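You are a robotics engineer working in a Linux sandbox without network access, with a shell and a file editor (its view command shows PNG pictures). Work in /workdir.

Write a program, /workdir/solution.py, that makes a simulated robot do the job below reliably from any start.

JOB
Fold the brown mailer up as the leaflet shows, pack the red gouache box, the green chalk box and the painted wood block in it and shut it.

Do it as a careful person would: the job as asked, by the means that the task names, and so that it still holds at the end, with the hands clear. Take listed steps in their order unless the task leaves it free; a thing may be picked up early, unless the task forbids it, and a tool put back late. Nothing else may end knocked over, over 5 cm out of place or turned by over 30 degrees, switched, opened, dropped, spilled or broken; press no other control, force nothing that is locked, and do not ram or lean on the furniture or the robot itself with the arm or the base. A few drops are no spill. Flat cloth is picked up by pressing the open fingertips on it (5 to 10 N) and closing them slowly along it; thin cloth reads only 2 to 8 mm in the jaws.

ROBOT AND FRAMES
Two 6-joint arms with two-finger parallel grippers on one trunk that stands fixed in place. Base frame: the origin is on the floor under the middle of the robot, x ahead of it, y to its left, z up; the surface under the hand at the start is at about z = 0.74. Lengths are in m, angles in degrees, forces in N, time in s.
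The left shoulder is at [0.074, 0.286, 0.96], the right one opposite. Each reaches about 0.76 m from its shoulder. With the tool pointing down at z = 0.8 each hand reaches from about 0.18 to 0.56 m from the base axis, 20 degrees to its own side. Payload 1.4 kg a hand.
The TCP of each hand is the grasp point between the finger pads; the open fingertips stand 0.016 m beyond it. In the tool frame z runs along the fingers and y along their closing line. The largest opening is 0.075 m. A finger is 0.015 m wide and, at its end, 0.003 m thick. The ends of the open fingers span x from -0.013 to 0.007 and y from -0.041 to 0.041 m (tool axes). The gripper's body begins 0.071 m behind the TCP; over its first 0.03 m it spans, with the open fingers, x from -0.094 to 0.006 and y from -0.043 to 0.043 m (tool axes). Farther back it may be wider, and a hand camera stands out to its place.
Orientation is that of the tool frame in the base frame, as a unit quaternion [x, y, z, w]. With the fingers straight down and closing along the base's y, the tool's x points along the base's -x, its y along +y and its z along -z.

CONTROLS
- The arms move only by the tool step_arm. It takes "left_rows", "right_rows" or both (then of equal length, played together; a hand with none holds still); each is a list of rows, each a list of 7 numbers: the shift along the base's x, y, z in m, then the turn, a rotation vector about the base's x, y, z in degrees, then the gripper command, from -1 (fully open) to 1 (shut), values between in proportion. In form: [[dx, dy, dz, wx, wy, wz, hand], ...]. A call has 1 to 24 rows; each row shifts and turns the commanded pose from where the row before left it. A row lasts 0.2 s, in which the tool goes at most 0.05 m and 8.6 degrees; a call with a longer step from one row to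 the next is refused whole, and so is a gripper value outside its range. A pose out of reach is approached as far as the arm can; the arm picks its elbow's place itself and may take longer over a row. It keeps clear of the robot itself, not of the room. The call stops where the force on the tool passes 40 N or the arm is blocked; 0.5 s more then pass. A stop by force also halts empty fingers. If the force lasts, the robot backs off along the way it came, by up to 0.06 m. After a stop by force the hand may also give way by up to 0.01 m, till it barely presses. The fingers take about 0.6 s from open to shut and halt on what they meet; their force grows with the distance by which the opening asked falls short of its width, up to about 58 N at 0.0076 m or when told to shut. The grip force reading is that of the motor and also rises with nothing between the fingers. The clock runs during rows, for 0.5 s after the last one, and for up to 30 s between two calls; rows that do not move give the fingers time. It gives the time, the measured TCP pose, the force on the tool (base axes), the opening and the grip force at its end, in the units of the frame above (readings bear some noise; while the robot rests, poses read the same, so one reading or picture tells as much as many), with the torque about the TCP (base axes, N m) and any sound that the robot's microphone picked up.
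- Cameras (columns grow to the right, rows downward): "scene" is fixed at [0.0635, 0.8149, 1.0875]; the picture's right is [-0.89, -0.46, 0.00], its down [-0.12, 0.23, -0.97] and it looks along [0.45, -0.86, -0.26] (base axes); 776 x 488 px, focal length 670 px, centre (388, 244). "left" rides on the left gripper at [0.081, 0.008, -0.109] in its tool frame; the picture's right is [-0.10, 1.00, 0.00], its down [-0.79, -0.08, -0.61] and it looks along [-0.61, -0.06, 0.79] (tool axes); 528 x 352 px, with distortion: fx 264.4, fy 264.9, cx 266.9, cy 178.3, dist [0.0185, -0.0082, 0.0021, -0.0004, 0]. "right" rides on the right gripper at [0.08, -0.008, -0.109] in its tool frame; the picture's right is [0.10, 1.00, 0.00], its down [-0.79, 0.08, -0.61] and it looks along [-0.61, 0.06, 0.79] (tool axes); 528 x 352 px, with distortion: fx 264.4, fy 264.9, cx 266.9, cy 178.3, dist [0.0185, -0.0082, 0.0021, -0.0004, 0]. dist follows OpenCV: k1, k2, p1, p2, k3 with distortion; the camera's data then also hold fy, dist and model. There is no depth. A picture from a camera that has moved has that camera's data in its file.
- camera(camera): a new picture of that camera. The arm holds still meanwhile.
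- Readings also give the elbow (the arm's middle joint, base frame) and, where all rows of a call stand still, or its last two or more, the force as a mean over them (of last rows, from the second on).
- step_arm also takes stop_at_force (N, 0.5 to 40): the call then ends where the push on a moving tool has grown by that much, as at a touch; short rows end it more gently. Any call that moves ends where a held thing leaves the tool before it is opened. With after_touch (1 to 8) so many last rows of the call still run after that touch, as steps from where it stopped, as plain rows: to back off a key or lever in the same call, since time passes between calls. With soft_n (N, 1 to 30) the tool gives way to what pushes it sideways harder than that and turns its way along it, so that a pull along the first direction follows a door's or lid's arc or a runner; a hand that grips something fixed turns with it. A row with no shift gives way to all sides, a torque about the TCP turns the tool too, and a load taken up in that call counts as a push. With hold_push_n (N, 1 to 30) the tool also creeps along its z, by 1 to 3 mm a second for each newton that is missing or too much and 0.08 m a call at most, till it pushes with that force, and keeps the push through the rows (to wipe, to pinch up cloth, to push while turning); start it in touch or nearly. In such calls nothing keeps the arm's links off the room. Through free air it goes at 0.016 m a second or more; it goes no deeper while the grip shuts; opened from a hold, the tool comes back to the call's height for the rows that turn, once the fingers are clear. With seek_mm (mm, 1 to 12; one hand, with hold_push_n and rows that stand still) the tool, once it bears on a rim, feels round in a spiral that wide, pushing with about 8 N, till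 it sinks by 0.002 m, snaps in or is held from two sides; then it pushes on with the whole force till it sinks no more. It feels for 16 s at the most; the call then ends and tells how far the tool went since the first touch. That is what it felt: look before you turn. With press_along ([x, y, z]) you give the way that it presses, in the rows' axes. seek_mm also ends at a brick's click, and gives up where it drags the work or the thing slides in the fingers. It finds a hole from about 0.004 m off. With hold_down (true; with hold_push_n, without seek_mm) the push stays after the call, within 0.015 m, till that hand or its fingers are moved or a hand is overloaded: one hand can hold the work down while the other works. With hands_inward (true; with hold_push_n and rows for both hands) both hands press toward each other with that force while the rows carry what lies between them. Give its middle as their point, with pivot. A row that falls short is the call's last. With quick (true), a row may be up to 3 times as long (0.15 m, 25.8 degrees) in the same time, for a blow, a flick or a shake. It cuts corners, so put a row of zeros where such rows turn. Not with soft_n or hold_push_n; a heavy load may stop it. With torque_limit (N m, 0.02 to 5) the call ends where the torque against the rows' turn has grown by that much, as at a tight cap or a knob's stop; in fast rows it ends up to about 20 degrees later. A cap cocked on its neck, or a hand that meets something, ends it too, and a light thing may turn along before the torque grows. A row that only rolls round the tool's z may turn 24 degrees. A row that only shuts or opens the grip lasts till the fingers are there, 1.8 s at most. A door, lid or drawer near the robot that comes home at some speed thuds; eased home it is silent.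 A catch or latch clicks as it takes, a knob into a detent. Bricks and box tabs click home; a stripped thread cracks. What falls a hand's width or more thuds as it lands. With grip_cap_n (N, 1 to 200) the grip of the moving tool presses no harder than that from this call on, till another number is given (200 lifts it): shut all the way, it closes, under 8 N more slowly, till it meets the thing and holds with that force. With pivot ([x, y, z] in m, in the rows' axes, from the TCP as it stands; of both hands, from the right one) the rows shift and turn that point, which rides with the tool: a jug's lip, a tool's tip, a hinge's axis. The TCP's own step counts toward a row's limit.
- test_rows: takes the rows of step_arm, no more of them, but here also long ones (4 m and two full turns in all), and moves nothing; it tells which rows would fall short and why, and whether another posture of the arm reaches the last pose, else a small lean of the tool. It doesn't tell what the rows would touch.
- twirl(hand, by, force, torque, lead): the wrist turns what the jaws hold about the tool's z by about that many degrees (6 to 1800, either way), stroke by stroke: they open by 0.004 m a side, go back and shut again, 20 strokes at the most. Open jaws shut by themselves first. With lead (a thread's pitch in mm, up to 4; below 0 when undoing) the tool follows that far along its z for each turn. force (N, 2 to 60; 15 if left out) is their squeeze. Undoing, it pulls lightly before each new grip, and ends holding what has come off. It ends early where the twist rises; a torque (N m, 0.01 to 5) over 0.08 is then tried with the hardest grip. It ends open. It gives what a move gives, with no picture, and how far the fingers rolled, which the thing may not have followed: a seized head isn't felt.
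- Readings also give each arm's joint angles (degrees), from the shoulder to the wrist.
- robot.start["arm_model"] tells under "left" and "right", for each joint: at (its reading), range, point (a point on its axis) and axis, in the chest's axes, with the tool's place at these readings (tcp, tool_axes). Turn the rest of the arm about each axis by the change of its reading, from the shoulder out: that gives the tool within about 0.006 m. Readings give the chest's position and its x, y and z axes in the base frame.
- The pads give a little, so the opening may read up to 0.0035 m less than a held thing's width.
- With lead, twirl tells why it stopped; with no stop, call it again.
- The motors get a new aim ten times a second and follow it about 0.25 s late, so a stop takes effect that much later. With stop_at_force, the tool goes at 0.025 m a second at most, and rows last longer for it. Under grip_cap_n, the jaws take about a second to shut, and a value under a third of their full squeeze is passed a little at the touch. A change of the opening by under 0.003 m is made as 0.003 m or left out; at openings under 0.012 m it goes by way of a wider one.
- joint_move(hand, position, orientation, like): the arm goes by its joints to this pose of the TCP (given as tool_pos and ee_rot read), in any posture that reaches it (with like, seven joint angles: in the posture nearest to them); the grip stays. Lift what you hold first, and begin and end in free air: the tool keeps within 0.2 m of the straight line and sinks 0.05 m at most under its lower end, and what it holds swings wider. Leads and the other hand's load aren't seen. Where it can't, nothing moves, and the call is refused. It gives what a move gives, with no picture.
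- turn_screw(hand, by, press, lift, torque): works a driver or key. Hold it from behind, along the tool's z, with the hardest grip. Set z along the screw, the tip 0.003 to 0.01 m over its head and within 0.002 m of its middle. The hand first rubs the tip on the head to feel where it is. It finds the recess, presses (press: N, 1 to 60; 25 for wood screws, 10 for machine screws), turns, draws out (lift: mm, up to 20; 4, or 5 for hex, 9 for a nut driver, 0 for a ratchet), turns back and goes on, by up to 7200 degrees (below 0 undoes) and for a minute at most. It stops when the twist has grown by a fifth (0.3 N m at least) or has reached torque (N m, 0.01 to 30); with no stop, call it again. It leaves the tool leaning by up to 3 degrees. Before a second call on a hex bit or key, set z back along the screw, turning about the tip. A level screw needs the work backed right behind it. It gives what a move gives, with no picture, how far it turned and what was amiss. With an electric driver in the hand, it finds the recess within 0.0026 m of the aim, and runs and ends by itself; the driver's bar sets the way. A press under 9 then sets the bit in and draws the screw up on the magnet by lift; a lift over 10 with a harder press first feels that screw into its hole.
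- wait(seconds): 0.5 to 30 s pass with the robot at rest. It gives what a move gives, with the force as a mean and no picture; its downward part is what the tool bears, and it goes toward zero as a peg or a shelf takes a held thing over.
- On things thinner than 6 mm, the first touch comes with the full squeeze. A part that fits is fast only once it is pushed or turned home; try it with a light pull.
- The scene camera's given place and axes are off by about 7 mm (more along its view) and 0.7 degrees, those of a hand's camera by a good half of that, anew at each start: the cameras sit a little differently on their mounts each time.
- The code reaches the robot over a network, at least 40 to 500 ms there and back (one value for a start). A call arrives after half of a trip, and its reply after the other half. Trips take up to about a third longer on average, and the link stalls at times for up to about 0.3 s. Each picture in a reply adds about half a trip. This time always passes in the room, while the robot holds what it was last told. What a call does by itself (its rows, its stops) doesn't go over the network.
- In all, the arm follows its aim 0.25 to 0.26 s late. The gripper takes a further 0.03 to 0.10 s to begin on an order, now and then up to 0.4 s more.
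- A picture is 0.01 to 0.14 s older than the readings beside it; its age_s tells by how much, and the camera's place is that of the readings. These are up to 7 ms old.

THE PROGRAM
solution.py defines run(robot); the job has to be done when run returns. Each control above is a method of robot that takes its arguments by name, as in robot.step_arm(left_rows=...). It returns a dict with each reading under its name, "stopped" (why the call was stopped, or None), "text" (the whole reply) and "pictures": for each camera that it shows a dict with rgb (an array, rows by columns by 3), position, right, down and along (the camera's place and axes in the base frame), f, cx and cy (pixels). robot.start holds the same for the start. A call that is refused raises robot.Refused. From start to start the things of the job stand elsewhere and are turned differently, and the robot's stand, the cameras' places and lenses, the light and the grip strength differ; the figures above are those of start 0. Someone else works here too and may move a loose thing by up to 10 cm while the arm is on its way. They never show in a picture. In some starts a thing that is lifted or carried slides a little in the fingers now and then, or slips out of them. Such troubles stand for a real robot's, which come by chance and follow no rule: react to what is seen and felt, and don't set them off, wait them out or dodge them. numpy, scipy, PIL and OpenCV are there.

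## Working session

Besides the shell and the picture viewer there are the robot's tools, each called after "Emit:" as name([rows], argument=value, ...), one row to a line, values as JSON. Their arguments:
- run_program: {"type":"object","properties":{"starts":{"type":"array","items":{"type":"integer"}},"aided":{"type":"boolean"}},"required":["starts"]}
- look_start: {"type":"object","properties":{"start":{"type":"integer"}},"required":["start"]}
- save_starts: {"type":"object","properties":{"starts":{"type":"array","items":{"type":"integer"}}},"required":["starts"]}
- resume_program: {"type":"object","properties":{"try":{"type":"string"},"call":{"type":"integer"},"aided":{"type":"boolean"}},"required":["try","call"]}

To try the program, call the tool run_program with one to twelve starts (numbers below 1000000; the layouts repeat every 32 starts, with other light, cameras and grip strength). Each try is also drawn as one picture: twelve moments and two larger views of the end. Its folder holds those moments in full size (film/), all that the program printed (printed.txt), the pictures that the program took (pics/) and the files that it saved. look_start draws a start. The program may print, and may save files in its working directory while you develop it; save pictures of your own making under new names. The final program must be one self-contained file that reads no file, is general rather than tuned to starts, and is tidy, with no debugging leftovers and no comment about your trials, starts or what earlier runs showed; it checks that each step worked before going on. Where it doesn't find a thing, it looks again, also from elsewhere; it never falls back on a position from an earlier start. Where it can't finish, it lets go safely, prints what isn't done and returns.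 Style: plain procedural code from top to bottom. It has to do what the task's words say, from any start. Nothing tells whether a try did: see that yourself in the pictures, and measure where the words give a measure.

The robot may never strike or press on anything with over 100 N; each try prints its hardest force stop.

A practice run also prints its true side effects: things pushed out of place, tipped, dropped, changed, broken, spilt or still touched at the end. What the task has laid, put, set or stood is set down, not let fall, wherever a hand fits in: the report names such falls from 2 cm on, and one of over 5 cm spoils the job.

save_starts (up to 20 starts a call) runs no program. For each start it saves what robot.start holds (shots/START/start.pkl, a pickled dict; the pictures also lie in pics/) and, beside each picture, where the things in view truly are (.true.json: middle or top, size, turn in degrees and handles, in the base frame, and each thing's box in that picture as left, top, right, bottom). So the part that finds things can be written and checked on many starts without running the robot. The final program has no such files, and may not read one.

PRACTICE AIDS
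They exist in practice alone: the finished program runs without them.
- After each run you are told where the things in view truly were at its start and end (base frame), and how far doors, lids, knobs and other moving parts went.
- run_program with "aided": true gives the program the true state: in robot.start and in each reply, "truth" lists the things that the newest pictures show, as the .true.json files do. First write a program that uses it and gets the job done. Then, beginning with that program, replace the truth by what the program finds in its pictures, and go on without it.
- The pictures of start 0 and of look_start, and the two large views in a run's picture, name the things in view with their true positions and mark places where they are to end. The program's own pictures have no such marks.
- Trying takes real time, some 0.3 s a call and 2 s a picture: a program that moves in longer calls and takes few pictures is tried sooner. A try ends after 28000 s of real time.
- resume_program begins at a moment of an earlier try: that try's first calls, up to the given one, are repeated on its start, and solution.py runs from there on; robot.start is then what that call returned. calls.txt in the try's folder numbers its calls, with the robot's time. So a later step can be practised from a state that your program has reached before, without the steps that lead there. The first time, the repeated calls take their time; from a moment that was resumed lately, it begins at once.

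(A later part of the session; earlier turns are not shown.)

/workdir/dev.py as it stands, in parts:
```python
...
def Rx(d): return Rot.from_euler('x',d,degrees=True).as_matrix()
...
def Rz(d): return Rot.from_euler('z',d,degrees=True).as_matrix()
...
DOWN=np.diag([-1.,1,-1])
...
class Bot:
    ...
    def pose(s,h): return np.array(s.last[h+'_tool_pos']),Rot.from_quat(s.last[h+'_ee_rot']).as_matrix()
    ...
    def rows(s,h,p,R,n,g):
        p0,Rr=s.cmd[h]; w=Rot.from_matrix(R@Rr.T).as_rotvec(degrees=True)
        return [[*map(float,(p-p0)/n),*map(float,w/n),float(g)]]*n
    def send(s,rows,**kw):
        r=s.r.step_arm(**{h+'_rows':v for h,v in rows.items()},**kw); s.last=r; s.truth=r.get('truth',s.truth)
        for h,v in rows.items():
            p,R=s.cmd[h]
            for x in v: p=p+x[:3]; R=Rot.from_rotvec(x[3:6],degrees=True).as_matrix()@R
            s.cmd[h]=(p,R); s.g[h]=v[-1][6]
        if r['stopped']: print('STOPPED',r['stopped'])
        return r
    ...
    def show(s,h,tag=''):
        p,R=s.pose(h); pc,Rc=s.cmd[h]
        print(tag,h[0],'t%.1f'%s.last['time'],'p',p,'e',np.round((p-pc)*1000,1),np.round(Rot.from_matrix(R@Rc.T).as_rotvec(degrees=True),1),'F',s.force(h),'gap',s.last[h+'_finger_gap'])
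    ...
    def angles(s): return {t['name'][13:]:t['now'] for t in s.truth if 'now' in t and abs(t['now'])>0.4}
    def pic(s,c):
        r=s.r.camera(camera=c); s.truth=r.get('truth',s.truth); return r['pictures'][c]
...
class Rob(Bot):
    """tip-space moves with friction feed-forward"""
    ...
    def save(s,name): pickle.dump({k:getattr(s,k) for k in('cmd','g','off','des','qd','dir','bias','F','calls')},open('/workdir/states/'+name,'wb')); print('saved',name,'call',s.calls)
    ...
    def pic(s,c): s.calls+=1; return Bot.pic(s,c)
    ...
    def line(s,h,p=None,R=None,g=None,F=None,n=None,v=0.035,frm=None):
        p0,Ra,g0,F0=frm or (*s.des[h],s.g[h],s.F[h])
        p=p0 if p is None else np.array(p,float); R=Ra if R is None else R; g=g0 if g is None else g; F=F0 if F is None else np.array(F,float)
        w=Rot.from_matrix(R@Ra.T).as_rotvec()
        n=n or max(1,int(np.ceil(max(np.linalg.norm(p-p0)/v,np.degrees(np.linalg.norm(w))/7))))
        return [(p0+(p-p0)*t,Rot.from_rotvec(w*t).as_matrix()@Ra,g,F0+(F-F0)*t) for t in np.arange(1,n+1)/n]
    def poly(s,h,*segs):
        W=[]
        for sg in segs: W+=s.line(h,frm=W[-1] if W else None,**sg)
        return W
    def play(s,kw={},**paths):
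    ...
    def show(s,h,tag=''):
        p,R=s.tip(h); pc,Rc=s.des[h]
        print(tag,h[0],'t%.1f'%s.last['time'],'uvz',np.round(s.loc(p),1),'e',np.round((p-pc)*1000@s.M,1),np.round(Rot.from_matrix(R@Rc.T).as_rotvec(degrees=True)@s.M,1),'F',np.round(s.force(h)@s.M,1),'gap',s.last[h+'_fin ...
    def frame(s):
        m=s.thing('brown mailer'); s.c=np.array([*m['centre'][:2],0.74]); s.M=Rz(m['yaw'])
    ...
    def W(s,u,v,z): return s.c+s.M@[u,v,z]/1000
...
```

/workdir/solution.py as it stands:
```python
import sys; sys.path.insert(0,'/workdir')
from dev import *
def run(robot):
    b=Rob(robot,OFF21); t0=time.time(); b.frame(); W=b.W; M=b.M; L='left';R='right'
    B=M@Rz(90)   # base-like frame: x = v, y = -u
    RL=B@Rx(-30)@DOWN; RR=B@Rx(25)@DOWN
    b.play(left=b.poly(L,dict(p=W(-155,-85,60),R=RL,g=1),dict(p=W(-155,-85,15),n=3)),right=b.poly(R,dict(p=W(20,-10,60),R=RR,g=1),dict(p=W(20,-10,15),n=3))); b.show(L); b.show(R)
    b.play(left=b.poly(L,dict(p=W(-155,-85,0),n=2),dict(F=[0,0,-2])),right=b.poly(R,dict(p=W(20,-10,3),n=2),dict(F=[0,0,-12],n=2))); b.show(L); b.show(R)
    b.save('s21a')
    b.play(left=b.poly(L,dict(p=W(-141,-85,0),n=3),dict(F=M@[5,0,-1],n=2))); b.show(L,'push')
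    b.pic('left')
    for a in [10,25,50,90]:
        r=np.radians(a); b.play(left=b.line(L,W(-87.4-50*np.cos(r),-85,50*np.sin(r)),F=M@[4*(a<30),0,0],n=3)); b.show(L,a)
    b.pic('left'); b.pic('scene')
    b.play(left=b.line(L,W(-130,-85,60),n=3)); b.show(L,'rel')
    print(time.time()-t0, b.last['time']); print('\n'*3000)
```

Emit:
run_program(starts=[21], aided=true)

```text
start 21: the program ran to its end; ended at 11 s after 11 calls; force stops 0; side effects: none; picture: runs/007_start21/film.png
truly, at the start (base frame, m): brown mailer middle [0.332, 0.041, 0.741], turned -87.0 degrees; red gouache box middle [0.261, -0.343, 0.748], turned 9.0 degrees; brown mailer inside top [0.336, 0.042, 0.743], turned -87.0 degrees; green chalk box middle [0.43, -0.35, 0.748], turned -45.0 degrees; painted wood block middle [0.371, 0.339, 0.748], turned -80.0 degrees; brown mailer front wall middle [0.241, 0.037, 0.741], turned to 0.0 degrees (shut 90.0, open 0.0); brown mailer left front ear middle [0.236, 0.149, 0.741], turned to -0.0 degrees (shut 90.0, open 0.0); brown mailer left outer wall middle [0.325, 0.167, 0.741], turned to -0.0 degrees (shut 90.0, open 0.0); brown mailer right inner wall middle [0.342, -0.159, 0.741], turned to 0.0 degrees (shut 90.0, open 0.0); brown mailer right wall top middle [0.34, -0.122, 0.741], turned to 0.0 degrees (shut 90.0, open 0.0); brown mailer right front ear middle [0.248, -0.076, 0.741], turned to -0.0 degrees (shut 90.0, open 0.0); brown mailer left wall top middle [0.323, 0.204, 0.741], turned to 0.0 degrees (shut 90.0, open 0.0); brown mailer back wall middle [0.423, 0.046, 0.741], turned to -0.0 degrees (shut 90.0, open 0.0); brown mailer right outer wall middle [0.338, -0.084, 0.741], turned to -0.0 degrees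 (shut 90.0, open 0.0); brown mailer left back ear middle [0.415, 0.158, 0.741], turned to 0.0 degrees (shut 90.0, open 0.0); brown mailer left inner wall middle [0.321, 0.242, 0.741], turned to 0.0 degrees (shut 90.0, open 0.0)
truly, at the end (base frame, m): brown mailer middle [0.332, 0.041, 0.741], turned -87.0 degrees; red gouache box middle [0.261, -0.343, 0.748], turned 9.0 degrees; brown mailer inside top [0.336, 0.042, 0.743], turned -87.0 degrees; green chalk box middle [0.43, -0.35, 0.748], turned -45.0 degrees; painted wood block middle [0.371, 0.339, 0.748], turned -80.0 degrees; brown mailer front wall middle [0.241, 0.037, 0.741], turned to 0.0 degrees (shut 90.0, open 0.0); brown mailer left front ear middle [0.236, 0.149, 0.741], turned to -0.0 degrees (shut 90.0, open 0.0); brown mailer right outer wall middle [0.338, -0.084, 0.741], turned to -0.0 degrees (shut 90.0, open 0.0); brown mailer back wall middle [0.423, 0.046, 0.741], turned to -0.0 degrees (shut 90.0, open 0.0); brown mailer right front ear middle [0.248, -0.076, 0.741], turned to -0.0 degrees (shut 90.0, open 0.0); brown mailer left outer wall middle [0.325, 0.167, 0.741], turned to -0.0 degrees (shut 90.0, open 0.0); brown mailer left wall top middle [0.323, 0.204, 0.741], turned to 0.0 degrees (shut 90.0, open 0.0); brown mailer right back ear middle [0.427, -0.066, 0.741], turned to 0.0 degrees (shut 90.0, open 0.0); brown mailer right wall top middle [0.34, -0.122, 0.741], turned to 0.0 degrees (shut 90.0, open 0.0); brown mailer left inner wall middle [0.321, 0.242, 0.741], turned to 0.0 degrees (shut 90.0, open 0.0); brown mailer left back ear middle [0.415, 0.158, 0.741], turned to 0.0 degrees (shut 90.0, open 0.0)
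truly, parts that move: brown mailer front wall turns from 90 (shut) to 0 (open) degrees: 0 at the start, 0 to 0 on the way, 0 at the end; brown mailer left front ear turns from 90 (shut) to 0 (open) degrees: -0 at the start, -0 to -0 on the way, -0 at the end; brown mailer left outer wall turns from 90 (shut) to 0 (open) degrees: -0 at the start, -0 to -0 on the way, -0 at the end; brown mailer right inner wall turns from 90 (shut) to 0 (open) degrees: 0 at the start, 0 to 0 on the way, 0 at the end; brown mailer right wall top turns from 90 (shut) to 0 (open) degrees: 0 at the start, 0 to 0 on the way, 0 at the end; brown mailer right front ear turns from 90 (shut) to 0 (open) degrees: -0 at the start, -0 to -0 on the way, -0 at the end; brown mailer left wall top turns from 90 (shut) to 0 (open) degrees: 0 at the start, 0 to 0 on the way, 0 at the end; brown mailer back wall turns from 90 (shut) to 0 (open) degrees: -0 at the start, -0 to -0 on the way, -0 at the end
```

```bash
cd /workdir; ./last
```

```text
/workdir/runs/007_start21
 l t2.6 uvz [-155.9  -91.5   18. ] e [-0.9 -6.5  3. ] [-1.  -0.2 -0.8] F [0.8 0.5 1.1] gap 0.0 {} (0, 0, 1, -87.0, 0)
 r t2.6 uvz [ 18.9 -13.8  28.1] e [-1.1 -3.8 13.1] [-0.9  0.1 -0.9] F [ 0.6 -0.1  1.7] gap 0.0 {} (0, 0, 1, -87.0, 0)
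 l t3.4 uvz [-155.5  -88.7   17.6] e [-0.5 -3.7 17.6] [-0.3 -0.1 -1. ] F [-0.3 -0.3  1.2] gap 0.0 {} (0, 0, 1, -87.0, 0)
 r t3.4 uvz [ 17.4 -12.4  24.2] e [-2.6 -2.4 21.2] [-0.7  0.3 -0.9] F [-0.1  0.5  1.5] gap 0.0 {} (0, 0, 1, -87.0, 0)
saved s21a call 2
push l t4.9 uvz [-130.8  -88.8   22.5] e [10.2 -3.8 22.5] [-1.4 -2.7  0.9] F [-0.5 -0.4  1.5] gap 0.0 {} (0, 0, 1, -87.0, 0)
10 l t6.2 uvz [-127.   -89.4   33.2] e [ 9.6 -4.4 24.5] [-1.5 -3.1  1.4] F [-0.2  0.7 -1.7] gap 0.0 {} (0, 0, 1, -87.0, 0)
25 l t7.3 uvz [-120.4  -78.6   49.1] e [12.3  6.4 28. ] [-0.1 -3.6  1.4] F [-0.7 -0.5 -2.4] gap 0.0 {} (0, 0, 1, -87.0, 0)
50 l t8.5 uvz [-116.9  -82.1   60.2] e [ 2.7  2.9 21.9] [-0.4 -1.1  1. ] F [-1.  -0.2 -0.8] gap 0.0 {} (0, 0, 1, -87.0, 0)
90 l t9.7 uvz [-84.9 -85.4  72.4] e [ 2.5 -0.4 22.4] [-0.9 -0.5  1. ] F [-0.1  0.6 -2.2] gap 0.0 {} (0, 0, 1, -87.0, 0)
rel l t11.0 uvz [-124.6  -83.2   81.8] e [ 5.4  1.8 21.8] [ 0.1 -1.2 -0.4] F [-0.2  0.7 -0.1] gap 0.0 {} (0, 0, 1, -87.0, 0)
34.4511399269104 11.0
```

```bash
cd /workdir; python3 - <<'E'
s=open('dev.py').read()
s=s.replace("        if r['stopped']: print('STOPPED',r['stopped'])","""        open('log.txt','a').write(str({h:np.round(v,4).tolist() for h,v in rows.items()})+str(kw)+'\\n'+r['text']+'\\n\\n')
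        for l in r['text'].split('\\n'):
            if not l.startswith(('left_','right_','time','chest','left joints','right joints')): print('NOTE',l)""")
open('dev.py','w').write(s)
s=open('solution.py').read()
s=s[:s.index("    b.save")]+"    print('\\n'*3000)\n"
open('solution.py','w').write(s)
E
```

```text
(no output)
```

Emit:
run_program(starts=[21], aided=true)

```text
start 21: the program ran to its end; ended at 3 s after 2 calls; force stops 0; side effects: none; picture: runs/008_start21/film.png
truly, at the start (base frame, m): brown mailer middle [0.332, 0.041, 0.741], turned -87.0 degrees; red gouache box middle [0.261, -0.343, 0.748], turned 9.0 degrees; brown mailer inside top [0.336, 0.042, 0.743], turned -87.0 degrees; green chalk box middle [0.43, -0.35, 0.748], turned -45.0 degrees; painted wood block middle [0.371, 0.339, 0.748], turned -80.0 degrees; brown mailer front wall middle [0.241, 0.037, 0.741], turned to 0.0 degrees (shut 90.0, open 0.0); brown mailer left front ear middle [0.236, 0.149, 0.741], turned to -0.0 degrees (shut 90.0, open 0.0); brown mailer left outer wall middle [0.325, 0.167, 0.741], turned to -0.0 degrees (shut 90.0, open 0.0); brown mailer right inner wall middle [0.342, -0.159, 0.741], turned to 0.0 degrees (shut 90.0, open 0.0); brown mailer right wall top middle [0.34, -0.122, 0.741], turned to 0.0 degrees (shut 90.0, open 0.0); brown mailer right front ear middle [0.248, -0.076, 0.741], turned to -0.0 degrees (shut 90.0, open 0.0); brown mailer left wall top middle [0.323, 0.204, 0.741], turned to 0.0 degrees (shut 90.0, open 0.0); brown mailer back wall middle [0.423, 0.046, 0.741], turned to -0.0 degrees (shut 90.0, open 0.0); brown mailer right outer wall middle [0.338, -0.084, 0.741], turned to -0.0 degrees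 (shut 90.0, open 0.0); brown mailer left back ear middle [0.415, 0.158, 0.741], turned to 0.0 degrees (shut 90.0, open 0.0); brown mailer left inner wall middle [0.321, 0.242, 0.741], turned to 0.0 degrees (shut 90.0, open 0.0)
truly, at the end (base frame, m): brown mailer middle [0.332, 0.041, 0.741], turned -87.0 degrees; red gouache box middle [0.261, -0.343, 0.748], turned 9.0 degrees; brown mailer inside top [0.336, 0.042, 0.743], turned -87.0 degrees; green chalk box middle [0.43, -0.35, 0.748], turned -45.0 degrees; painted wood block middle [0.371, 0.339, 0.748], turned -80.0 degrees; brown mailer left front ear middle [0.236, 0.149, 0.741], turned to -0.0 degrees (shut 90.0, open 0.0); brown mailer left wall top middle [0.323, 0.204, 0.741], turned to 0.0 degrees (shut 90.0, open 0.0); brown mailer front wall middle [0.241, 0.037, 0.741], turned to 0.0 degrees (shut 90.0, open 0.0); brown mailer left outer wall middle [0.325, 0.167, 0.741], turned to -0.0 degrees (shut 90.0, open 0.0); brown mailer left inner wall middle [0.321, 0.242, 0.741], turned to 0.0 degrees (shut 90.0, open 0.0); brown mailer right outer wall middle [0.338, -0.084, 0.741], turned to -0.0 degrees (shut 90.0, open 0.0); brown mailer back wall middle [0.423, 0.046, 0.741], turned to -0.0 degrees (shut 90.0, open 0.0); brown mailer right front ear middle [0.248, -0.076, 0.741], turned to -0.0 degrees (shut 90.0, open 0.0); brown mailer right back ear middle [0.427, -0.066, 0.741], turned to 0.0 degrees (shut 90.0, open 0.0); brown mailer right wall top middle [0.34, -0.122, 0.741], turned to 0.0 degrees (shut 90.0, open 0.0); brown mailer left back ear middle [0.415, 0.158, 0.741], turned to 0.0 degrees (shut 90.0, open 0.0)
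truly, parts that move: brown mailer front wall turns from 90 (shut) to 0 (open) degrees: 0 at the start, 0 to 0 on the way, 0 at the end; brown mailer left front ear turns from 90 (shut) to 0 (open) degrees: -0 at the start, -0 to -0 on the way, -0 at the end; brown mailer left outer wall turns from 90 (shut) to 0 (open) degrees: -0 at the start, -0 to -0 on the way, -0 at the end; brown mailer right inner wall turns from 90 (shut) to 0 (open) degrees: 0 at the start, 0 to 0 on the way, 0 at the end; brown mailer right wall top turns from 90 (shut) to 0 (open) degrees: 0 at the start, 0 to 0 on the way, 0 at the end; brown mailer right front ear turns from 90 (shut) to 0 (open) degrees: -0 at the start, -0 to -0 on the way, -0 at the end; brown mailer left wall top turns from 90 (shut) to 0 (open) degrees: 0 at the start, 0 to 0 on the way, 0 at the end; brown mailer back wall turns from 90 (shut) to 0 (open) degrees: -0 at the start, -0 to -0 on the way, -0 at the end
```

```bash
cd /workdir; ./last; tail -25 runs/008*/log.txt
```

```text
/workdir/runs/008_start21
NOTE left hand out of reach, approached as far as the arm can: row 10 (row 10: the arm would meet the robot's body; short by 0.005 m and 0.0 degrees)
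 l t2.7 uvz [-156.   -89.4   17.6] e [-1.  -4.4  2.6] [-0.6 -0.1 -0.9] F [0.7 0.4 1.1] gap 0.0 {} (0, 0, 1, -87.0, 0)
 r t2.7 uvz [ 18.9 -13.5  28.9] e [-1.1 -3.5 13.9] [-0.6  0.1 -1. ] F [ 0.8 -0.2  2.1] gap 0.0 {} (0, 0, 1, -87.0, 0)
NOTE left hand out of reach, approached as far as the arm can: row 1 (row 1: the arm would meet the robot's body; short by 0.008 m and 0.0 degrees)
 l t3.4 uvz [-155.7  -88.2   17.6] e [-0.7 -3.2 17.6] [-0.2 -0.1 -1. ] F [-0.5 -0.2  1. ] gap 0.0 {} (0, 0, 1, -87.0, 0)
 r t3.4 uvz [ 18.1 -13.3  23.7] e [-1.9 -3.3 20.7] [-0.8  0.2 -0.9] F [0.1 0.4 1.5] gap 0.0 {} (0, 0, 1, -87.0, 0)

{'left': [[-0.0002, 0.0, -0.0076, 0.0, 0.0, 0.0, 1.0], [-0.0002, 0.0, -0.0076, 0.0, 0.0, 0.0, 1.0], [-0.0003, 0.0028, -0.0029, 1.0953, -0.1654, -0.1764, 1.0], [0.0, 0.0, 0.0, 0.0, 0.0, 0.0, 1.0]], 'right': [[-0.0001, -0.0001, -0.006, -0.0, 0.0, -0.0, 1.0], [-0.0001, -0.0001, -0.006, 0.0, -0.0, 0.0, 1.0], [-0.0067, -0.0162, -0.0184, -4.4128, 0.5679, -0.153, 1.0], [-0.0074, -0.017, -0.017, -4.4373, 0.5879, 0.0401, 1.0]]}{}
time: 3.4
left_tool_pos: [0.2384, 0.1969, 0.7785]
left_ee_rot: [-0.054, 0.961, -0.272, -0.015]
left_contact_force: [-0.2, 0.5, 1.0]
left_moment: [0.04, 0.02, 0.02]
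left_finger_gap: 0.0
left_gripper_force: 42.5
left_joint angles: [3.0, 17.2, 0.0, 147.7, 13.2, 58.4, 10.0]
left_elbow: [0.1577, 0.295, 1.2121]
left hand out of reach, approached as far as the arm can: row 1 (row 1: the arm would meet the robot's body; short by 0.008 m and 0.0 degrees)
right_tool_pos: [0.3181, 0.0255, 0.7843]
right_ee_rot: [-0.063, 0.973, 0.223, 0.01]
right_contact_force: [0.4, -0.1, 1.5]
right_moment: [-0.07, 0.01, -0.03]
right_finger_gap: 0.0
right_gripper_force: 45.1
right_joint angles: [40.4, 38.0, 0.0, 105.5, 19.5, 70.3, 36.0]
right_elbow: [0.199, -0.182, 1.168]
left joints allow a turn about the tool's z of: [0.0, -100.0]
right joints allow a turn about the tool's z of: [80.0, -160.0]
chest position: [0.0, 0.0001, 0.9602]
chest axes: [[1.0, 0.0, 0.0], [0.0, 1.0, 0.0], [0.0, 0.0, 1.0]]
```

```bash
cd /workdir
cat >> dev.py <<'E'
OFF15={'left':np.array([1.08,0.79,0.1,-1.28,2.85,-2.14]),'right':np.array([0.4,-1.36,3.28,-4.87,-0.07,5.31])}
E
cat > solution.py <<'E'
import sys; sys.path.insert(0,'/workdir')
from dev import *
def run(robot):
    b=Rob(robot,OFF15); t0=time.time(); b.frame(); W=b.W; M=b.M; L='left';R='right'
    B=M@Rz(90)   # base-like frame: x = v, y = -u
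    RL=B@Rx(-30)@DOWN; RR=B@Rx(25)@DOWN
    b.play(left=b.poly(L,dict(p=W(-155,-85,60),R=RL,g=1),dict(p=W(-155,-85,15),n=3)),right=b.poly(R,dict(p=W(30,-10,60),R=RR,g=1),dict(p=W(30,-10,15),n=3))); b.show(L); b.show(R)
    b.play(left=b.poly(L,dict(p=W(-155,-85,0),n=2),dict(F=[0,0,-2])),right=b.poly(R,dict(p=W(30,-10,3),n=2),dict(F=[0,0,-8],n=2))); b.show(L); b.show(R)
    b.save('s15a')
    b.play(left=b.poly(L,dict(p=W(-141,-85,0),n=3),dict(F=M@[3,0,-1],n=2))); b.show(L,'push')
    b.pic('left')
    for a in [10,25,50,90]:
        r=np.radians(a); b.play(left=b.line(L,W(-87.4-50*np.cos(r),-85,50*np.sin(r)),F=M@[2*(a<30),0,0],n=3)); b.show(L,a)
    b.pic('left'); b.pic('scene')
    b.play(left=b.line(L,W(-130,-85,60),n=3)); b.show(L,'rel')
    print(time.time()-t0, b.last['time']); print('\n'*3000)
E
```

```text
(no output)
```

Emit:
run_program(starts=[15], aided=true)

```text
start 15: the program ran to its end; ended at 14 s after 11 calls; force stops 0; side effects: order box is still touched; picture: runs/009_start15/film.png
truly, at the start (base frame, m): brown mailer middle [0.4, -0.052, 0.741], turned -86.0 degrees; red gouache box middle [0.382, -0.353, 0.748], turned -162.0 degrees; brown mailer inside top [0.404, -0.051, 0.743], turned -86.0 degrees; green chalk box middle [0.55, -0.374, 0.748], turned -155.0 degrees; painted wood block middle [0.47, 0.342, 0.748], turned 14.0 degrees; brown mailer left front ear middle [0.303, 0.055, 0.741], turned to -0.0 degrees (shut 90.0, open 0.0); brown mailer left outer wall middle [0.391, 0.074, 0.741], turned to -0.0 degrees (shut 90.0, open 0.0); brown mailer left wall top middle [0.389, 0.111, 0.741], turned to 0.0 degrees (shut 90.0, open 0.0); brown mailer left inner wall middle [0.386, 0.149, 0.741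], turned to 0.0 degrees (shut 90.0, open 0.0); brown mailer front wall middle [0.309, -0.058, 0.741], turned to 0.0 degrees (shut 90.0, open 0.0); brown mailer left back ear middle [0.482, 0.067, 0.741], turned to 0.0 degrees (shut 90.0, open 0.0); brown mailer right front ear middle [0.318, -0.17, 0.741], turned to -0.0 degrees (shut 90.0, open 0.0); brown mailer back wall middle [0.491, -0.045, 0.741], turned to -0.0 degrees (shut 90.0, open 0.0); brown mailer right outer wall middle [0.408, -0.177, 0.741], turned to -0.0 degrees (shut 90.0, open 0.0); brown mailer left lid wing middle [0.573, 0.065, 0.741], turned to 0.0 degrees (shut 90.0, open 0.0); brown mailer right wall top middle [0.411, -0.215, 0.741], turned to 0.0 degrees (shut 90.0, open 0.0)
truly, at the end (base frame, m): brown mailer middle [0.4, -0.052, 0.741], turned -86.0 degrees; red gouache box middle [0.382, -0.353, 0.748], turned -162.0 degrees; brown mailer inside top [0.404, -0.051, 0.743], turned -86.0 degrees; green chalk box middle [0.55, -0.374, 0.748], turned -155.0 degrees; painted wood block middle [0.47, 0.342, 0.748], turned 14.0 degrees; brown mailer left front ear middle [0.303, 0.054, 0.742], turned to 0.0 degrees (shut 90.0, open 0.0); brown mailer front wall middle [0.309, -0.058, 0.741], turned to 0.0 degrees (shut 90.0, open 0.0); brown mailer right outer wall middle [0.408, -0.177, 0.742], turned to 0.0 degrees (shut 90.0, open 0.0); brown mailer right front ear middle [0.318, -0.17, 0.742], turned to 0.0 degrees (shut 90.0, open 0.0); brown mailer left outer wall middle [0.391, 0.074, 0.742], turned to 0.0 degrees (shut 90.0, open 0.0); brown mailer back wall middle [0.491, -0.045, 0.741], turned to -0.0 degrees (shut 90.0, open 0.0); brown mailer left wall top middle [0.389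, 0.111, 0.742], turned to 0.0 degrees (shut 90.0, open 0.0); brown mailer right wall top middle [0.411, -0.215, 0.742], turned to -0.0 degrees (shut 90.0, open 0.0); brown mailer right back ear middle [0.497, -0.158, 0.742], turned to 0.0 degrees (shut 90.0, open 0.0); brown mailer left inner wall middle [0.386, 0.148, 0.742], turned to 0.0 degrees (shut 90.0, open 0.0); brown mailer right inner wall middle [0.414, -0.252, 0.742], turned to -0.0 degrees (shut 90.0, open 0.0)
truly, parts that move: brown mailer left front ear turns from 90 (shut) to 0 (open) degrees: -0 at the start, -0 to -0 on the way, 0 at the end; brown mailer left outer wall turns from 90 (shut) to 0 (open) degrees: -0 at the start, -0 to -0 on the way, 0 at the end; brown mailer left wall top turns from 90 (shut) to 0 (open) degrees: 0 at the start, 0 to 0 on the way, 0 at the end; brown mailer left inner wall turns from 90 (shut) to 0 (open) degrees: 0 at the start, 0 to 0 on the way, 0 at the end; brown mailer front wall turns from 90 (shut) to 0 (open) degrees: 0 at the start, 0 to 0 on the way, 0 at the end; brown mailer left back ear turns from 90 (shut) to 0 (open) degrees: 0 at the start, 0 to 0 on the way, 0 at the end; brown mailer right front ear turns from 90 (shut) to 0 (open) degrees: -0 at the start, -0 to -0 on the way, 0 at the end; brown mailer back wall turns from 90 (shut) to 0 (open) degrees: -0 at the start, -0 to -0 on the way, -0 at the end
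```

```bash
cd /workdir; ./last; cat > sheet.py <<'E'
import sys,glob,cv2,numpy as np
d=sorted(glob.glob('/workdir/runs/*'))[-1] if len(sys.argv)<2 or sys.argv[1]=='-' else glob.glob('/workdir/runs/'+sys.argv[1]+'*')[0]
fs=[f for f in sorted(glob.glob(d+'/pics/*.png')) if '/000_' not in f]
if len(sys.argv)>2: fs=[f for f in fs if any(k in f.split('/')[-1] for k in sys.argv[2:])]
ims=[]
for f in fs:
    im=cv2.imread(f)
    im=cv2.resize(im,(528,352),interpolation=cv2.INTER_AREA) if im.shape[1]!=528 else im
    cv2.putText(im,f.split('/')[-1][:-4],(4,16),0,0.55,(0,255,255),2); ims.append(im)
n=min(3,len(ims))
while len(ims)%n: ims.append(0*ims[0])
cv2.imwrite('/workdir/v/s.png',np.vstack([np.hstack(ims[i:i+n]) for i in range(0,len(ims),n)]))
E
python3 sheet.py
```

```text
/workdir/runs/009_start15
 l t4.4 uvz [-156.   -88.1   12.1] e [-1.  -3.1 -2.9] [ 0.4 -0.1 -1.1] F [1.1 1.  1.7] gap 0.0 {} (0, 0, 1, -86.0, 0)
 r t4.4 uvz [ 27.4 -15.8  14.2] e [-2.6 -5.8 -0.8] [-1.1  0.2 -0.7] F [-0.6  0.3  0.9] gap 0.0 {} (0, 0, 1, -86.0, 0)
 l t6.1 uvz [-156.8  -89.9   -1.8] e [-1.8 -4.9 -1.8] [-0.2 -0.  -0.9] F [-1.7 -0.2  6.4] gap 0.0 {} (0, 0, 1, -86.0, 0)
 r t6.1 uvz [ 28.6 -15.7  -1.8] e [-1.4 -5.7 -4.8] [-1.3 -0.2 -0.8] F [0.1 0.7 9. ] gap 0.0 {} (0, 0, 1, -86.0, 0)
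saved s15a call 2
push l t7.7 uvz [-143.5  -85.2   -1.2] e [-2.5 -0.2 -1.2] [-0.8  0.8  1.5] F [-6.4 -2.2  4.5] gap 0.0 {} (0, 0, 1, -86.0, 0)
10 l t9.1 uvz [-134.6  -82.4    9.4] e [2.  2.6 0.7] [0.1 0.4 1.2] F [-0.8 -0.1 -1.9] gap 0.0 {} (0, 0, 1, -86.0, 0)
25 l t10.3 uvz [-129.3  -81.2   21.4] e [3.4 3.8 0.3] [0.5 0.  1.3] F [-0.4 -0.4 -2. ] gap 0.0 {} (0, 0, 1, -86.0, 0)
50 l t11.5 uvz [-121.   -86.3   36.8] e [-1.4 -1.3 -1.5] [-0.8  0.5  1. ] F [-0.3  1.2 -2. ] gap 0.0 {} (0, 0, 1, -86.0, 0)
90 l t12.7 uvz [-89.2 -84.8  48. ] e [-1.8  0.2 -2. ] [-0.7  0.5  1. ] F [-1.3 -2.4  0.5] gap 0.0 {} (0, 0, 1, -86.0, 0)
rel l t14.3 uvz [-131.1  -88.7   59.8] e [-1.1 -3.7 -0.2] [-0.5  0.3 -0.6] F [ 1.8  1.8 -0.6] gap 0.0 {} (0, 0, 1, -86.0, 0)
112.73454785346985 14.3
```

View /workdir/v/s.png

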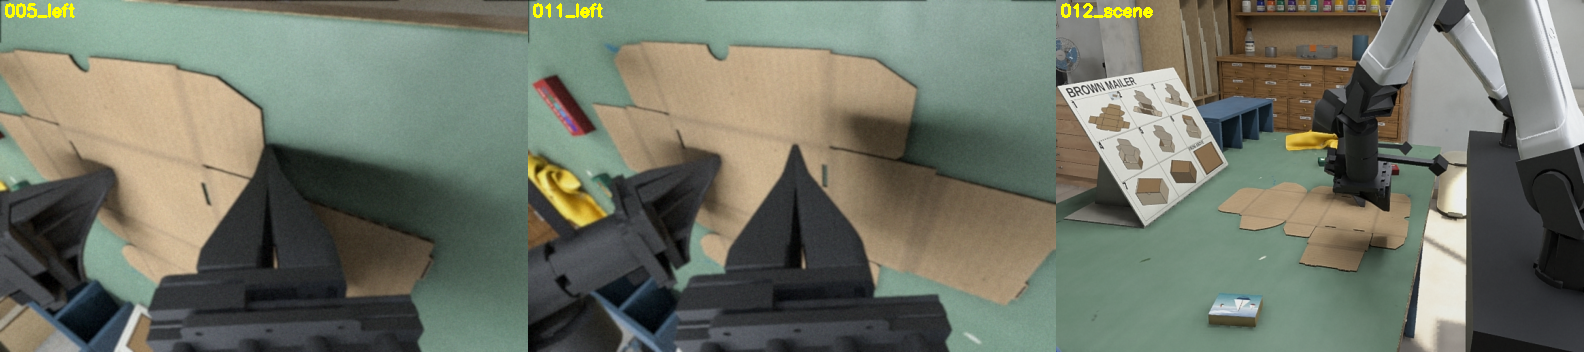

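```bash
cd /workdir; cat > solution.py <<'E'
import sys; sys.path.insert(0,'/workdir')
from dev import *
def run(robot):
    b=Rob(robot,state='/workdir/states/s15a'); t0=time.time(); b.frame(); W=b.W; M=b.M; L='left';R='right'
    B=M@Rz(90)   # base-like frame: x = v, y = -u
    b.play(left=b.poly(L,dict(p=W(-160,-85,20),F=[0,0,0],n=2)),right=b.poly(R,dict(F=[0,0,-14],n=2)))
    for name,tilt,g in [('open15',15,0),('open40',40,0),('open60',60,-0.5),('shut8',8,1)]:
        RL=B@Rx(-tilt)@DOWN; o=-RL[:,1]*0.0375*(1-g)/2
        b.play(left=b.poly(L,dict(p=W(-158,-85,15)+o,R=RL,g=g),dict(p=W(-158,-85,0)+o,n=2),dict(p=W(-141,-85,0)+o,n=3),dict(F=M@[5,0,0],n=2))); b.show(L,name+' push')
        b.play(left=b.line(L,W(-141,-85,5)+o,n=3)); b.show(L,5)
        b.play(left=b.line(L,W(-138,-85,14)+o,F=M@[2,0,0],n=3)); b.show(L,14)
        b.pic(L)
        if b.angles().get('left front ear',0)>8: b.save('s15b'); break
        b.play(left=b.line(L,W(-160,-85,20)+o,F=[0,0,0],n=2))
    print(time.time()-t0, b.last['time']); print('\n'*3000)
E
```

```text
(no output)
```

Emit:
resume_program(try="runs/009_start15", call=2, aided=true)

```text
start 15: the program ran to its end; ended at 34 s after 21 calls; force stops 2, the hardest at 40 N; side effects: none; picture: runs/010_start15/film.png
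truly, at the start (base frame, m): brown mailer middle [0.4, -0.052, 0.741], turned -86.0 degrees; red gouache box middle [0.382, -0.353, 0.748], turned -162.0 degrees; brown mailer inside top [0.404, -0.051, 0.743], turned -86.0 degrees; green chalk box middle [0.55, -0.374, 0.748], turned -155.0 degrees; painted wood block middle [0.47, 0.342, 0.748], turned 14.0 degrees; brown mailer left front ear middle [0.303, 0.055, 0.741], turned to -0.0 degrees (shut 90.0, open 0.0); brown mailer left outer wall middle [0.391, 0.074, 0.741], turned to -0.0 degrees (shut 90.0, open 0.0); brown mailer left wall top middle [0.389, 0.111, 0.741], turned to 0.0 degrees (shut 90.0, open 0.0); brown mailer left inner wall middle [0.386, 0.149, 0.741], turned to 0.0 degrees (shut 90.0, open 0.0); brown mailer front wall middle [0.309, -0.058, 0.741], turned to 0.0 degrees (shut 90.0, open 0.0); brown mailer left back ear middle [0.482, 0.067, 0.741], turned to 0.0 degrees (shut 90.0, open 0.0); brown mailer right front ear middle [0.318, -0.17, 0.741], turned to -0.0 degrees (shut 90.0, open 0.0); brown mailer back wall middle [0.491, -0.045, 0.741], turned to -0.0 degrees (shut 90.0, open 0.0); brown mailer right outer wall middle [0.408, -0.177, 0.741], turned to -0.0 degrees (shut 90.0, open 0.0); brown mailer left lid wing middle [0.573, 0.065, 0.741], turned to 0.0 degrees (shut 90.0, open 0.0); brown mailer right wall top middle [0.411, -0.215, 0.741], turned to 0.0 degrees (shut 90.0, open 0.0)
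truly, at the end (base frame, m): brown mailer middle [0.4, -0.051, 0.742], turned -86.0 degrees; red gouache box middle [0.382, -0.353, 0.748], turned -162.0 degrees; brown mailer inside top [0.404, -0.051, 0.743], turned -86.0 degrees; green chalk box middle [0.55, -0.374, 0.748], turned -155.0 degrees; painted wood block middle [0.47, 0.342, 0.748], turned 14.0 degrees; brown mailer front wall middle [0.309, -0.058, 0.742], turned to 0.0 degrees (shut 90.0, open 0.0); brown mailer right outer wall middle [0.408, -0.177, 0.742], turned to -0.0 degrees (shut 90.0, open 0.0); brown mailer left front ear middle [0.303, 0.055, 0.742], turned to 0.0 degrees (shut 90.0, open 0.0); brown mailer right front ear middle [0.318, -0.17, 0.742], turned to 0.0 degrees (shut 90.0, open 0.0); brown mailer left inner wall middle [0.386, 0.149, 0.742], turned to -0.0 degrees (shut 90.0, open 0.0); brown mailer back wall middle [0.491, -0.045, 0.742], turned to -0.0 degrees (shut 90.0, open 0.0); brown mailer left wall top middle [0.389, 0.112, 0.742], turned to -0.0 degrees (shut 90.0, open 0.0); brown mailer right wall top middle [0.411, -0.214, 0.742], turned to -0.0 degrees (shut 90.0, open 0.0); brown mailer right back ear middle [0.497, -0.158, 0.742], turned to 0.0 degrees (shut 90.0, open 0.0); brown mailer left outer wall middle [0.391, 0.074, 0.742], turned to -0.0 degrees (shut 90.0, open 0.0); brown mailer right inner wall middle [0.413, -0.252, 0.742], turned to -0.0 degrees (shut 90.0, open 0.0)
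truly, parts that move: brown mailer left front ear turns from 90 (shut) to 0 (open) degrees: -0 at the start, -0 to -0 on the way, 0 at the end; brown mailer left outer wall turns from 90 (shut) to 0 (open) degrees: -0 at the start, -0 to -0 on the way, -0 at the end; brown mailer left wall top turns from 90 (shut) to 0 (open) degrees: 0 at the start, 0 to 0 on the way, -0 at the end; brown mailer left inner wall turns from 90 (shut) to 0 (open) degrees: 0 at the start, 0 to 0 on the way, -0 at the end; brown mailer front wall turns from 90 (shut) to 0 (open) degrees: 0 at the start, 0 to 0 on the way, 0 at the end; brown mailer left back ear turns from 90 (shut) to 0 (open) degrees: 0 at the start, 0 to 0 on the way, 0 at the end; brown mailer right front ear turns from 90 (shut) to 0 (open) degrees: -0 at the start, -0 to -0 on the way, 0 at the end; brown mailer back wall turns from 90 (shut) to 0 (open) degrees: -0 at the start, -0 to -0 on the way, -0 at the end
```

```bash
cd /workdir; ./last; python3 sheet.py
```

```text
/workdir/runs/010_start15
open15 push l t9.7 uvz [-110.8  -81.3    8.7] e [12.1  3.7  3.8] [ 0.4 -1.8  1.2] F [-0.9 -1.1  0.2] gap 0.0381 {} (0, 0, 1, -86.0, 0)
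5 l t10.9 uvz [-106.2  -77.1   17. ] e [16.7  7.9  7.1] [ 1.3 -2.7  1.6] F [-1.  -0.  -2.3] gap 0.0381 {} (0, 0, 1, -86.0, 0)
14 l t12.2 uvz [-111.1  -82.3   19. ] e [8.8 2.7 0.2] [-0.1 -1.5  1.6] F [ 0.5 -0.3 -2.4] gap 0.0381 {} (0, 0, 1, -86.0, 0)
NOTE stops so far: 1, the hardest at 40 N
NOTE stopped in row 12 (left hand): the force on the tool passed its limit at 40 N (the readings are from after the stop); the commanded pose is now the measured one
open40 push l t16.2 uvz [-132.3  -80.2   12.3] e [-5.7  4.8  0.3] [-0.3  0.3  1. ] F [ 0.6 -0.4 -0.6] gap 0.0381 {} (0, 0, 1, -86.0, 0)
NOTE stops so far: 1, the hardest at 40 N
5 l t17.4 uvz [-134.2  -83.8   23.8] e [-7.6  1.2  6.7] [-1.2  0.8  0.9] F [ 1.7  1.3 -1.8] gap 0.0381 {} (0, 0, 1, -86.0, 0)
NOTE stops so far: 1, the hardest at 40 N
14 l t18.6 uvz [-137.6  -89.9   28.8] e [-13.9  -4.9   2.7] [-3.   1.6  1.1] F [ 0.7  1.2 -2.3] gap 0.0381 {} (0, 0, 1, -86.0, 0)
NOTE stops so far: 1, the hardest at 40 N
NOTE stops so far: 2, the hardest at 40 N
NOTE stopped in row 10 (left hand): the force on the tool passed its limit at 40 N (the readings are from after the stop); the commanded pose is now the measured one
open60 push l t22.4 uvz [-163.2  -92.3   26.2] e [-36.3  -7.3   1.8] [-7.1  2.7  2.4] F [0.1 0.5 1.6] gap 0.0561 {} (-1, 0, 2, -86.0, 0)
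NOTE stops so far: 2, the hardest at 40 N
5 l t23.7 uvz [-165.   -98.1   35.3] e [-38.1 -13.1   6. ] [-8.9  3.2  2.5] F [ 0.7  1.  -3.5] gap 0.0561 {} (-1, 0, 2, -86.0, 0)
NOTE stops so far: 2, the hardest at 40 N
14 l t24.9 uvz [-166.6 -105.    40.9] e [-42.7 -20.    2.5] [-10.2   3.5   2.7] F [ 0.2  2.1 -1.9] gap 0.0561 {} (-1, 0, 2, -86.0, 0)
NOTE stops so far: 2, the hardest at 40 N
NOTE stops so far: 2, the hardest at 40 N
shut8 push l t29.9 uvz [-173.6  -98.8    4.5] e [-32.6 -13.8   4.5] [-2.4  1.6  9.7] F [-1.  -1.4  1.6] gap 0.0 {} (-1, 0, 2, -86.0, 0)
NOTE stops so far: 2, the hardest at 40 N
5 l t31.1 uvz [-166.7  -92.8   13.7] e [-25.7  -7.8   8.7] [-1.4 -0.3 10. ] F [-0.6  0.3 -2.3] gap 0.0 {} (-1, 0, 2, -86.0, 0)
NOTE stops so far: 2, the hardest at 40 N
14 l t32.3 uvz [-171.9  -98.3   20.1] e [-33.9 -13.3   6.1] [-2.3  1.  10. ] F [-0.3  0.9 -1.4] gap 0.0 {} (-1, 0, 2, -86.0, 0)
NOTE stops so far: 2, the hardest at 40 N
181.96454501152039 33.5
```

View /workdir/v/s.png

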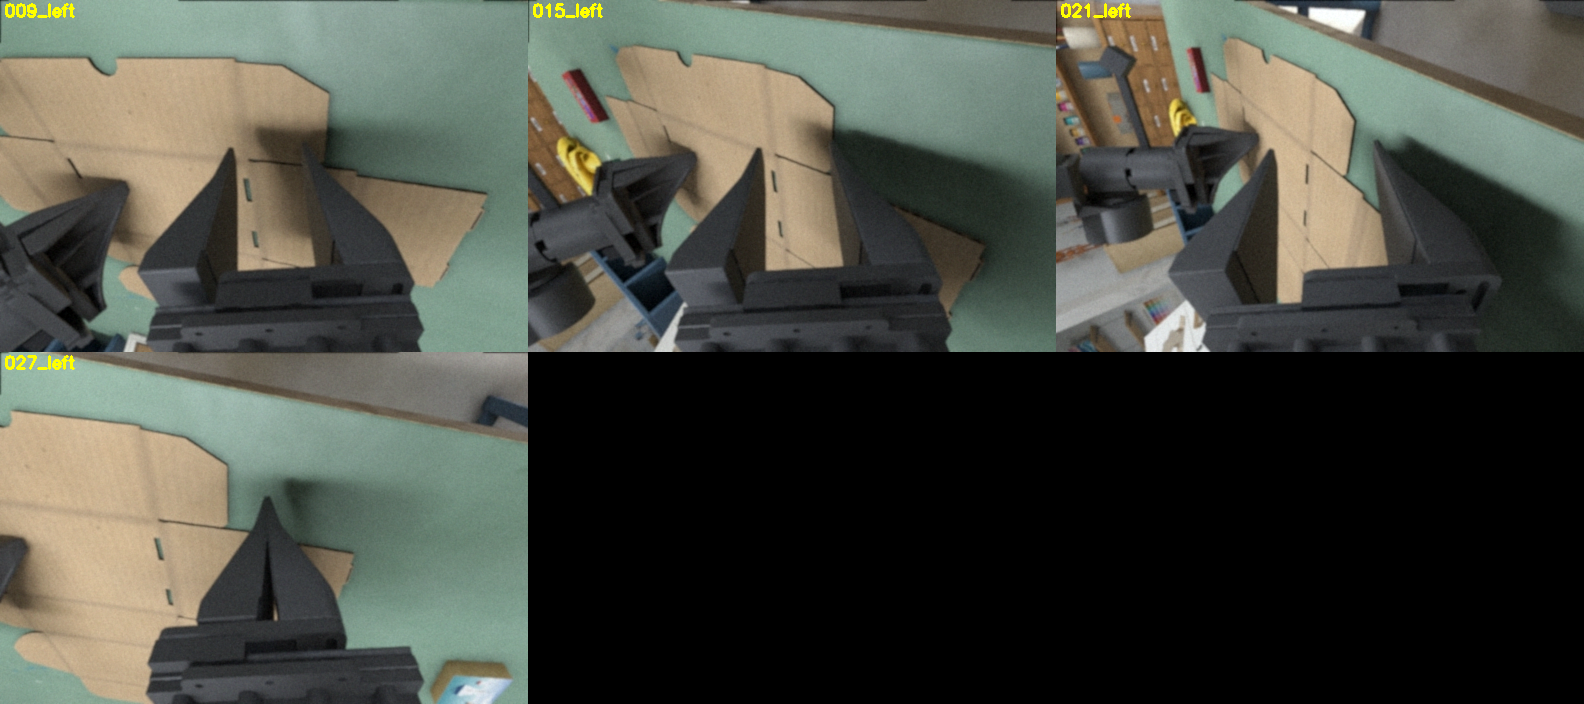

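```bash
cd /workdir; python3 - <<'E'
import re,numpy as np
np.set_printoptions(precision=1,suppress=True,linewidth=200)
T=open('runs/010_start15/log.txt').read().split('\n\n')
for t in T:
    if 'passed its limit' in t:
        l=t.split('\n'); r=np.array(eval(l[0][:-2])['left']); r[:,:3]*=1000; print(r); print('\n'.join(l[1:9]))
E
```

```text
[[  5.8  -2.2   0.5  -4.   -1.8   0.    0. ]
 [  5.8  -2.2   0.5  -4.   -1.8   0.    0. ]
 [  0.    2.7   0.7  -6.2  -0.7  -0.1   0. ]
 [ -7.5   5.4 -12.6  -5.3   1.8   0.    0. ]
 [ -0.7   2.5  -0.3  -6.2  -0.4   0.2   0. ]
 [ -0.1   0.   -7.4   0.    0.    0.    0. ]
 [ -0.1   0.   -7.4  -0.   -0.    0.    0. ]
 [ 10.4 -10.    1.2   1.2   0.6   2.6   0. ]
 [  5.9  -5.2  -0.7   0.8  -0.9   0.4   0. ]
 [  0.3  -5.7   0.   -0.    0.   -0.    0. ]
 [  3.   -7.1   5.8  -2.   -0.9  -0.6   0. ]
 [  2.7  -6.9   6.   -1.9  -0.8  -0.7   0. ]]
time: 16.2
left_tool_pos: [0.3094, 0.0835, 0.7749]
left_ee_rot: [-0.064, 0.931, -0.358, -0.005]
left_contact_force: [-0.4, -0.6, -0.6]
left_moment: [-0.01, -0.01, -0.01]
left_finger_gap: 0.0381
left_gripper_force: 0.0
left_joint angles: [19.3, 31.1, 0.0, 133.3, -3.3, 51.8, 33.8]
[[  2.6   0.6 -10.2  -6.9  -1.1   0.2  -0.5]
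 [ -0.2   1.5   2.   -6.7  -0.6   0.1  -0.5]
 [ -0.1   0.3   4.2  -6.8   2.5   1.9  -0.5]
 [  5.2  -0.9  -6.1  -0.1  -0.8   0.   -0.5]
 [  6.8  -1.2  -5.9  -0.2  -1.   -0.   -0.5]
 [  1.   -5.7  -7.1   2.5  -0.3   0.5  -0.5]
 [  1.1  -5.6  -0.4   0.2  -0.1   0.1  -0.5]
 [  1.5  -6.    0.3  -0.   -0.2  -0.   -0.5]
 [  0.7  -3.4   3.5  -0.9  -0.6  -0.7  -0.5]
 [  0.5  -3.4   3.5  -0.9  -0.6  -0.7  -0.5]]
time: 22.4
left_tool_pos: [0.2972, 0.1182, 0.7869]
left_ee_rot: [-0.101, 0.86, -0.499, -0.042]
left_contact_force: [0.5, -0.1, 1.6]
left_moment: [0.03, -0.03, -0.01]
left_finger_gap: 0.0561
left_gripper_force: 0.0
left_joint angles: [6.6, 36.4, 0.0, 138.4, -9.4, 31.0, 28.3]
```

```bash
cd /workdir; python3 - <<'E'
s=open('dev.py').read()
s=s.replace("'right joints')): print('NOTE',l)","'right joints','stops so far')): print('NOTE',l)\n        if 'is now the measured one' in r['text']:\n            for h in rows: s.cmd[h]=s.pose(h)")
open('dev.py','w').write(s)
E
cat > solution.py <<'E'
import sys; sys.path.insert(0,'/workdir')
from dev import *
def run(robot):
    b=Rob(robot,state='/workdir/states/s15a'); t0=time.time(); b.frame(); W=b.W; M=b.M; L='left';R='right'
    B=M@Rz(90)   # base-like frame: x = v, y = -u
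    b.play(left=b.poly(L,dict(p=W(-160,-85,20),F=[0,0,0],n=2)),right=b.poly(R,dict(F=[0,0,-12],n=2)))
    for name,tilt,g in [('open15',15,0),('open35',35,0),('shut8',8,1)]:
        RL=B@Rx(-tilt)@DOWN; o=-RL[:,1]*0.0375*(1-g)/2
        b.play(left=b.poly(L,dict(p=W(-152,-85,18)+o,R=RL,g=g),dict(p=W(-152,-85,8)+o,n=2),dict(p=W(-152,-85,0)+o,n=3),dict(F=[0,0,-3],n=2),dict(p=W(-141,-85,0)+o,n=4),dict(F=M@[6,0,-3],n=6))); b.show(L,name+' push')
        b.pic(L)
        b.play(left=b.line(L,W(-141,-85,2)+o,F=M@[5,0,0],n=5)); b.show(L,2)
        b.play(left=b.line(L,W(-140,-85,8)+o,F=M@[4,0,0],n=4)); b.show(L,8)
        if b.angles().get('left front ear',0)>4: b.pic(L); b.save('s15b'); break
        b.play(left=b.line(L,W(-160,-85,20)+o,F=[0,0,0],n=2))
    print(time.time()-t0, b.last['time']); print('\n'*3000)
E
```

```text
(no output)
```

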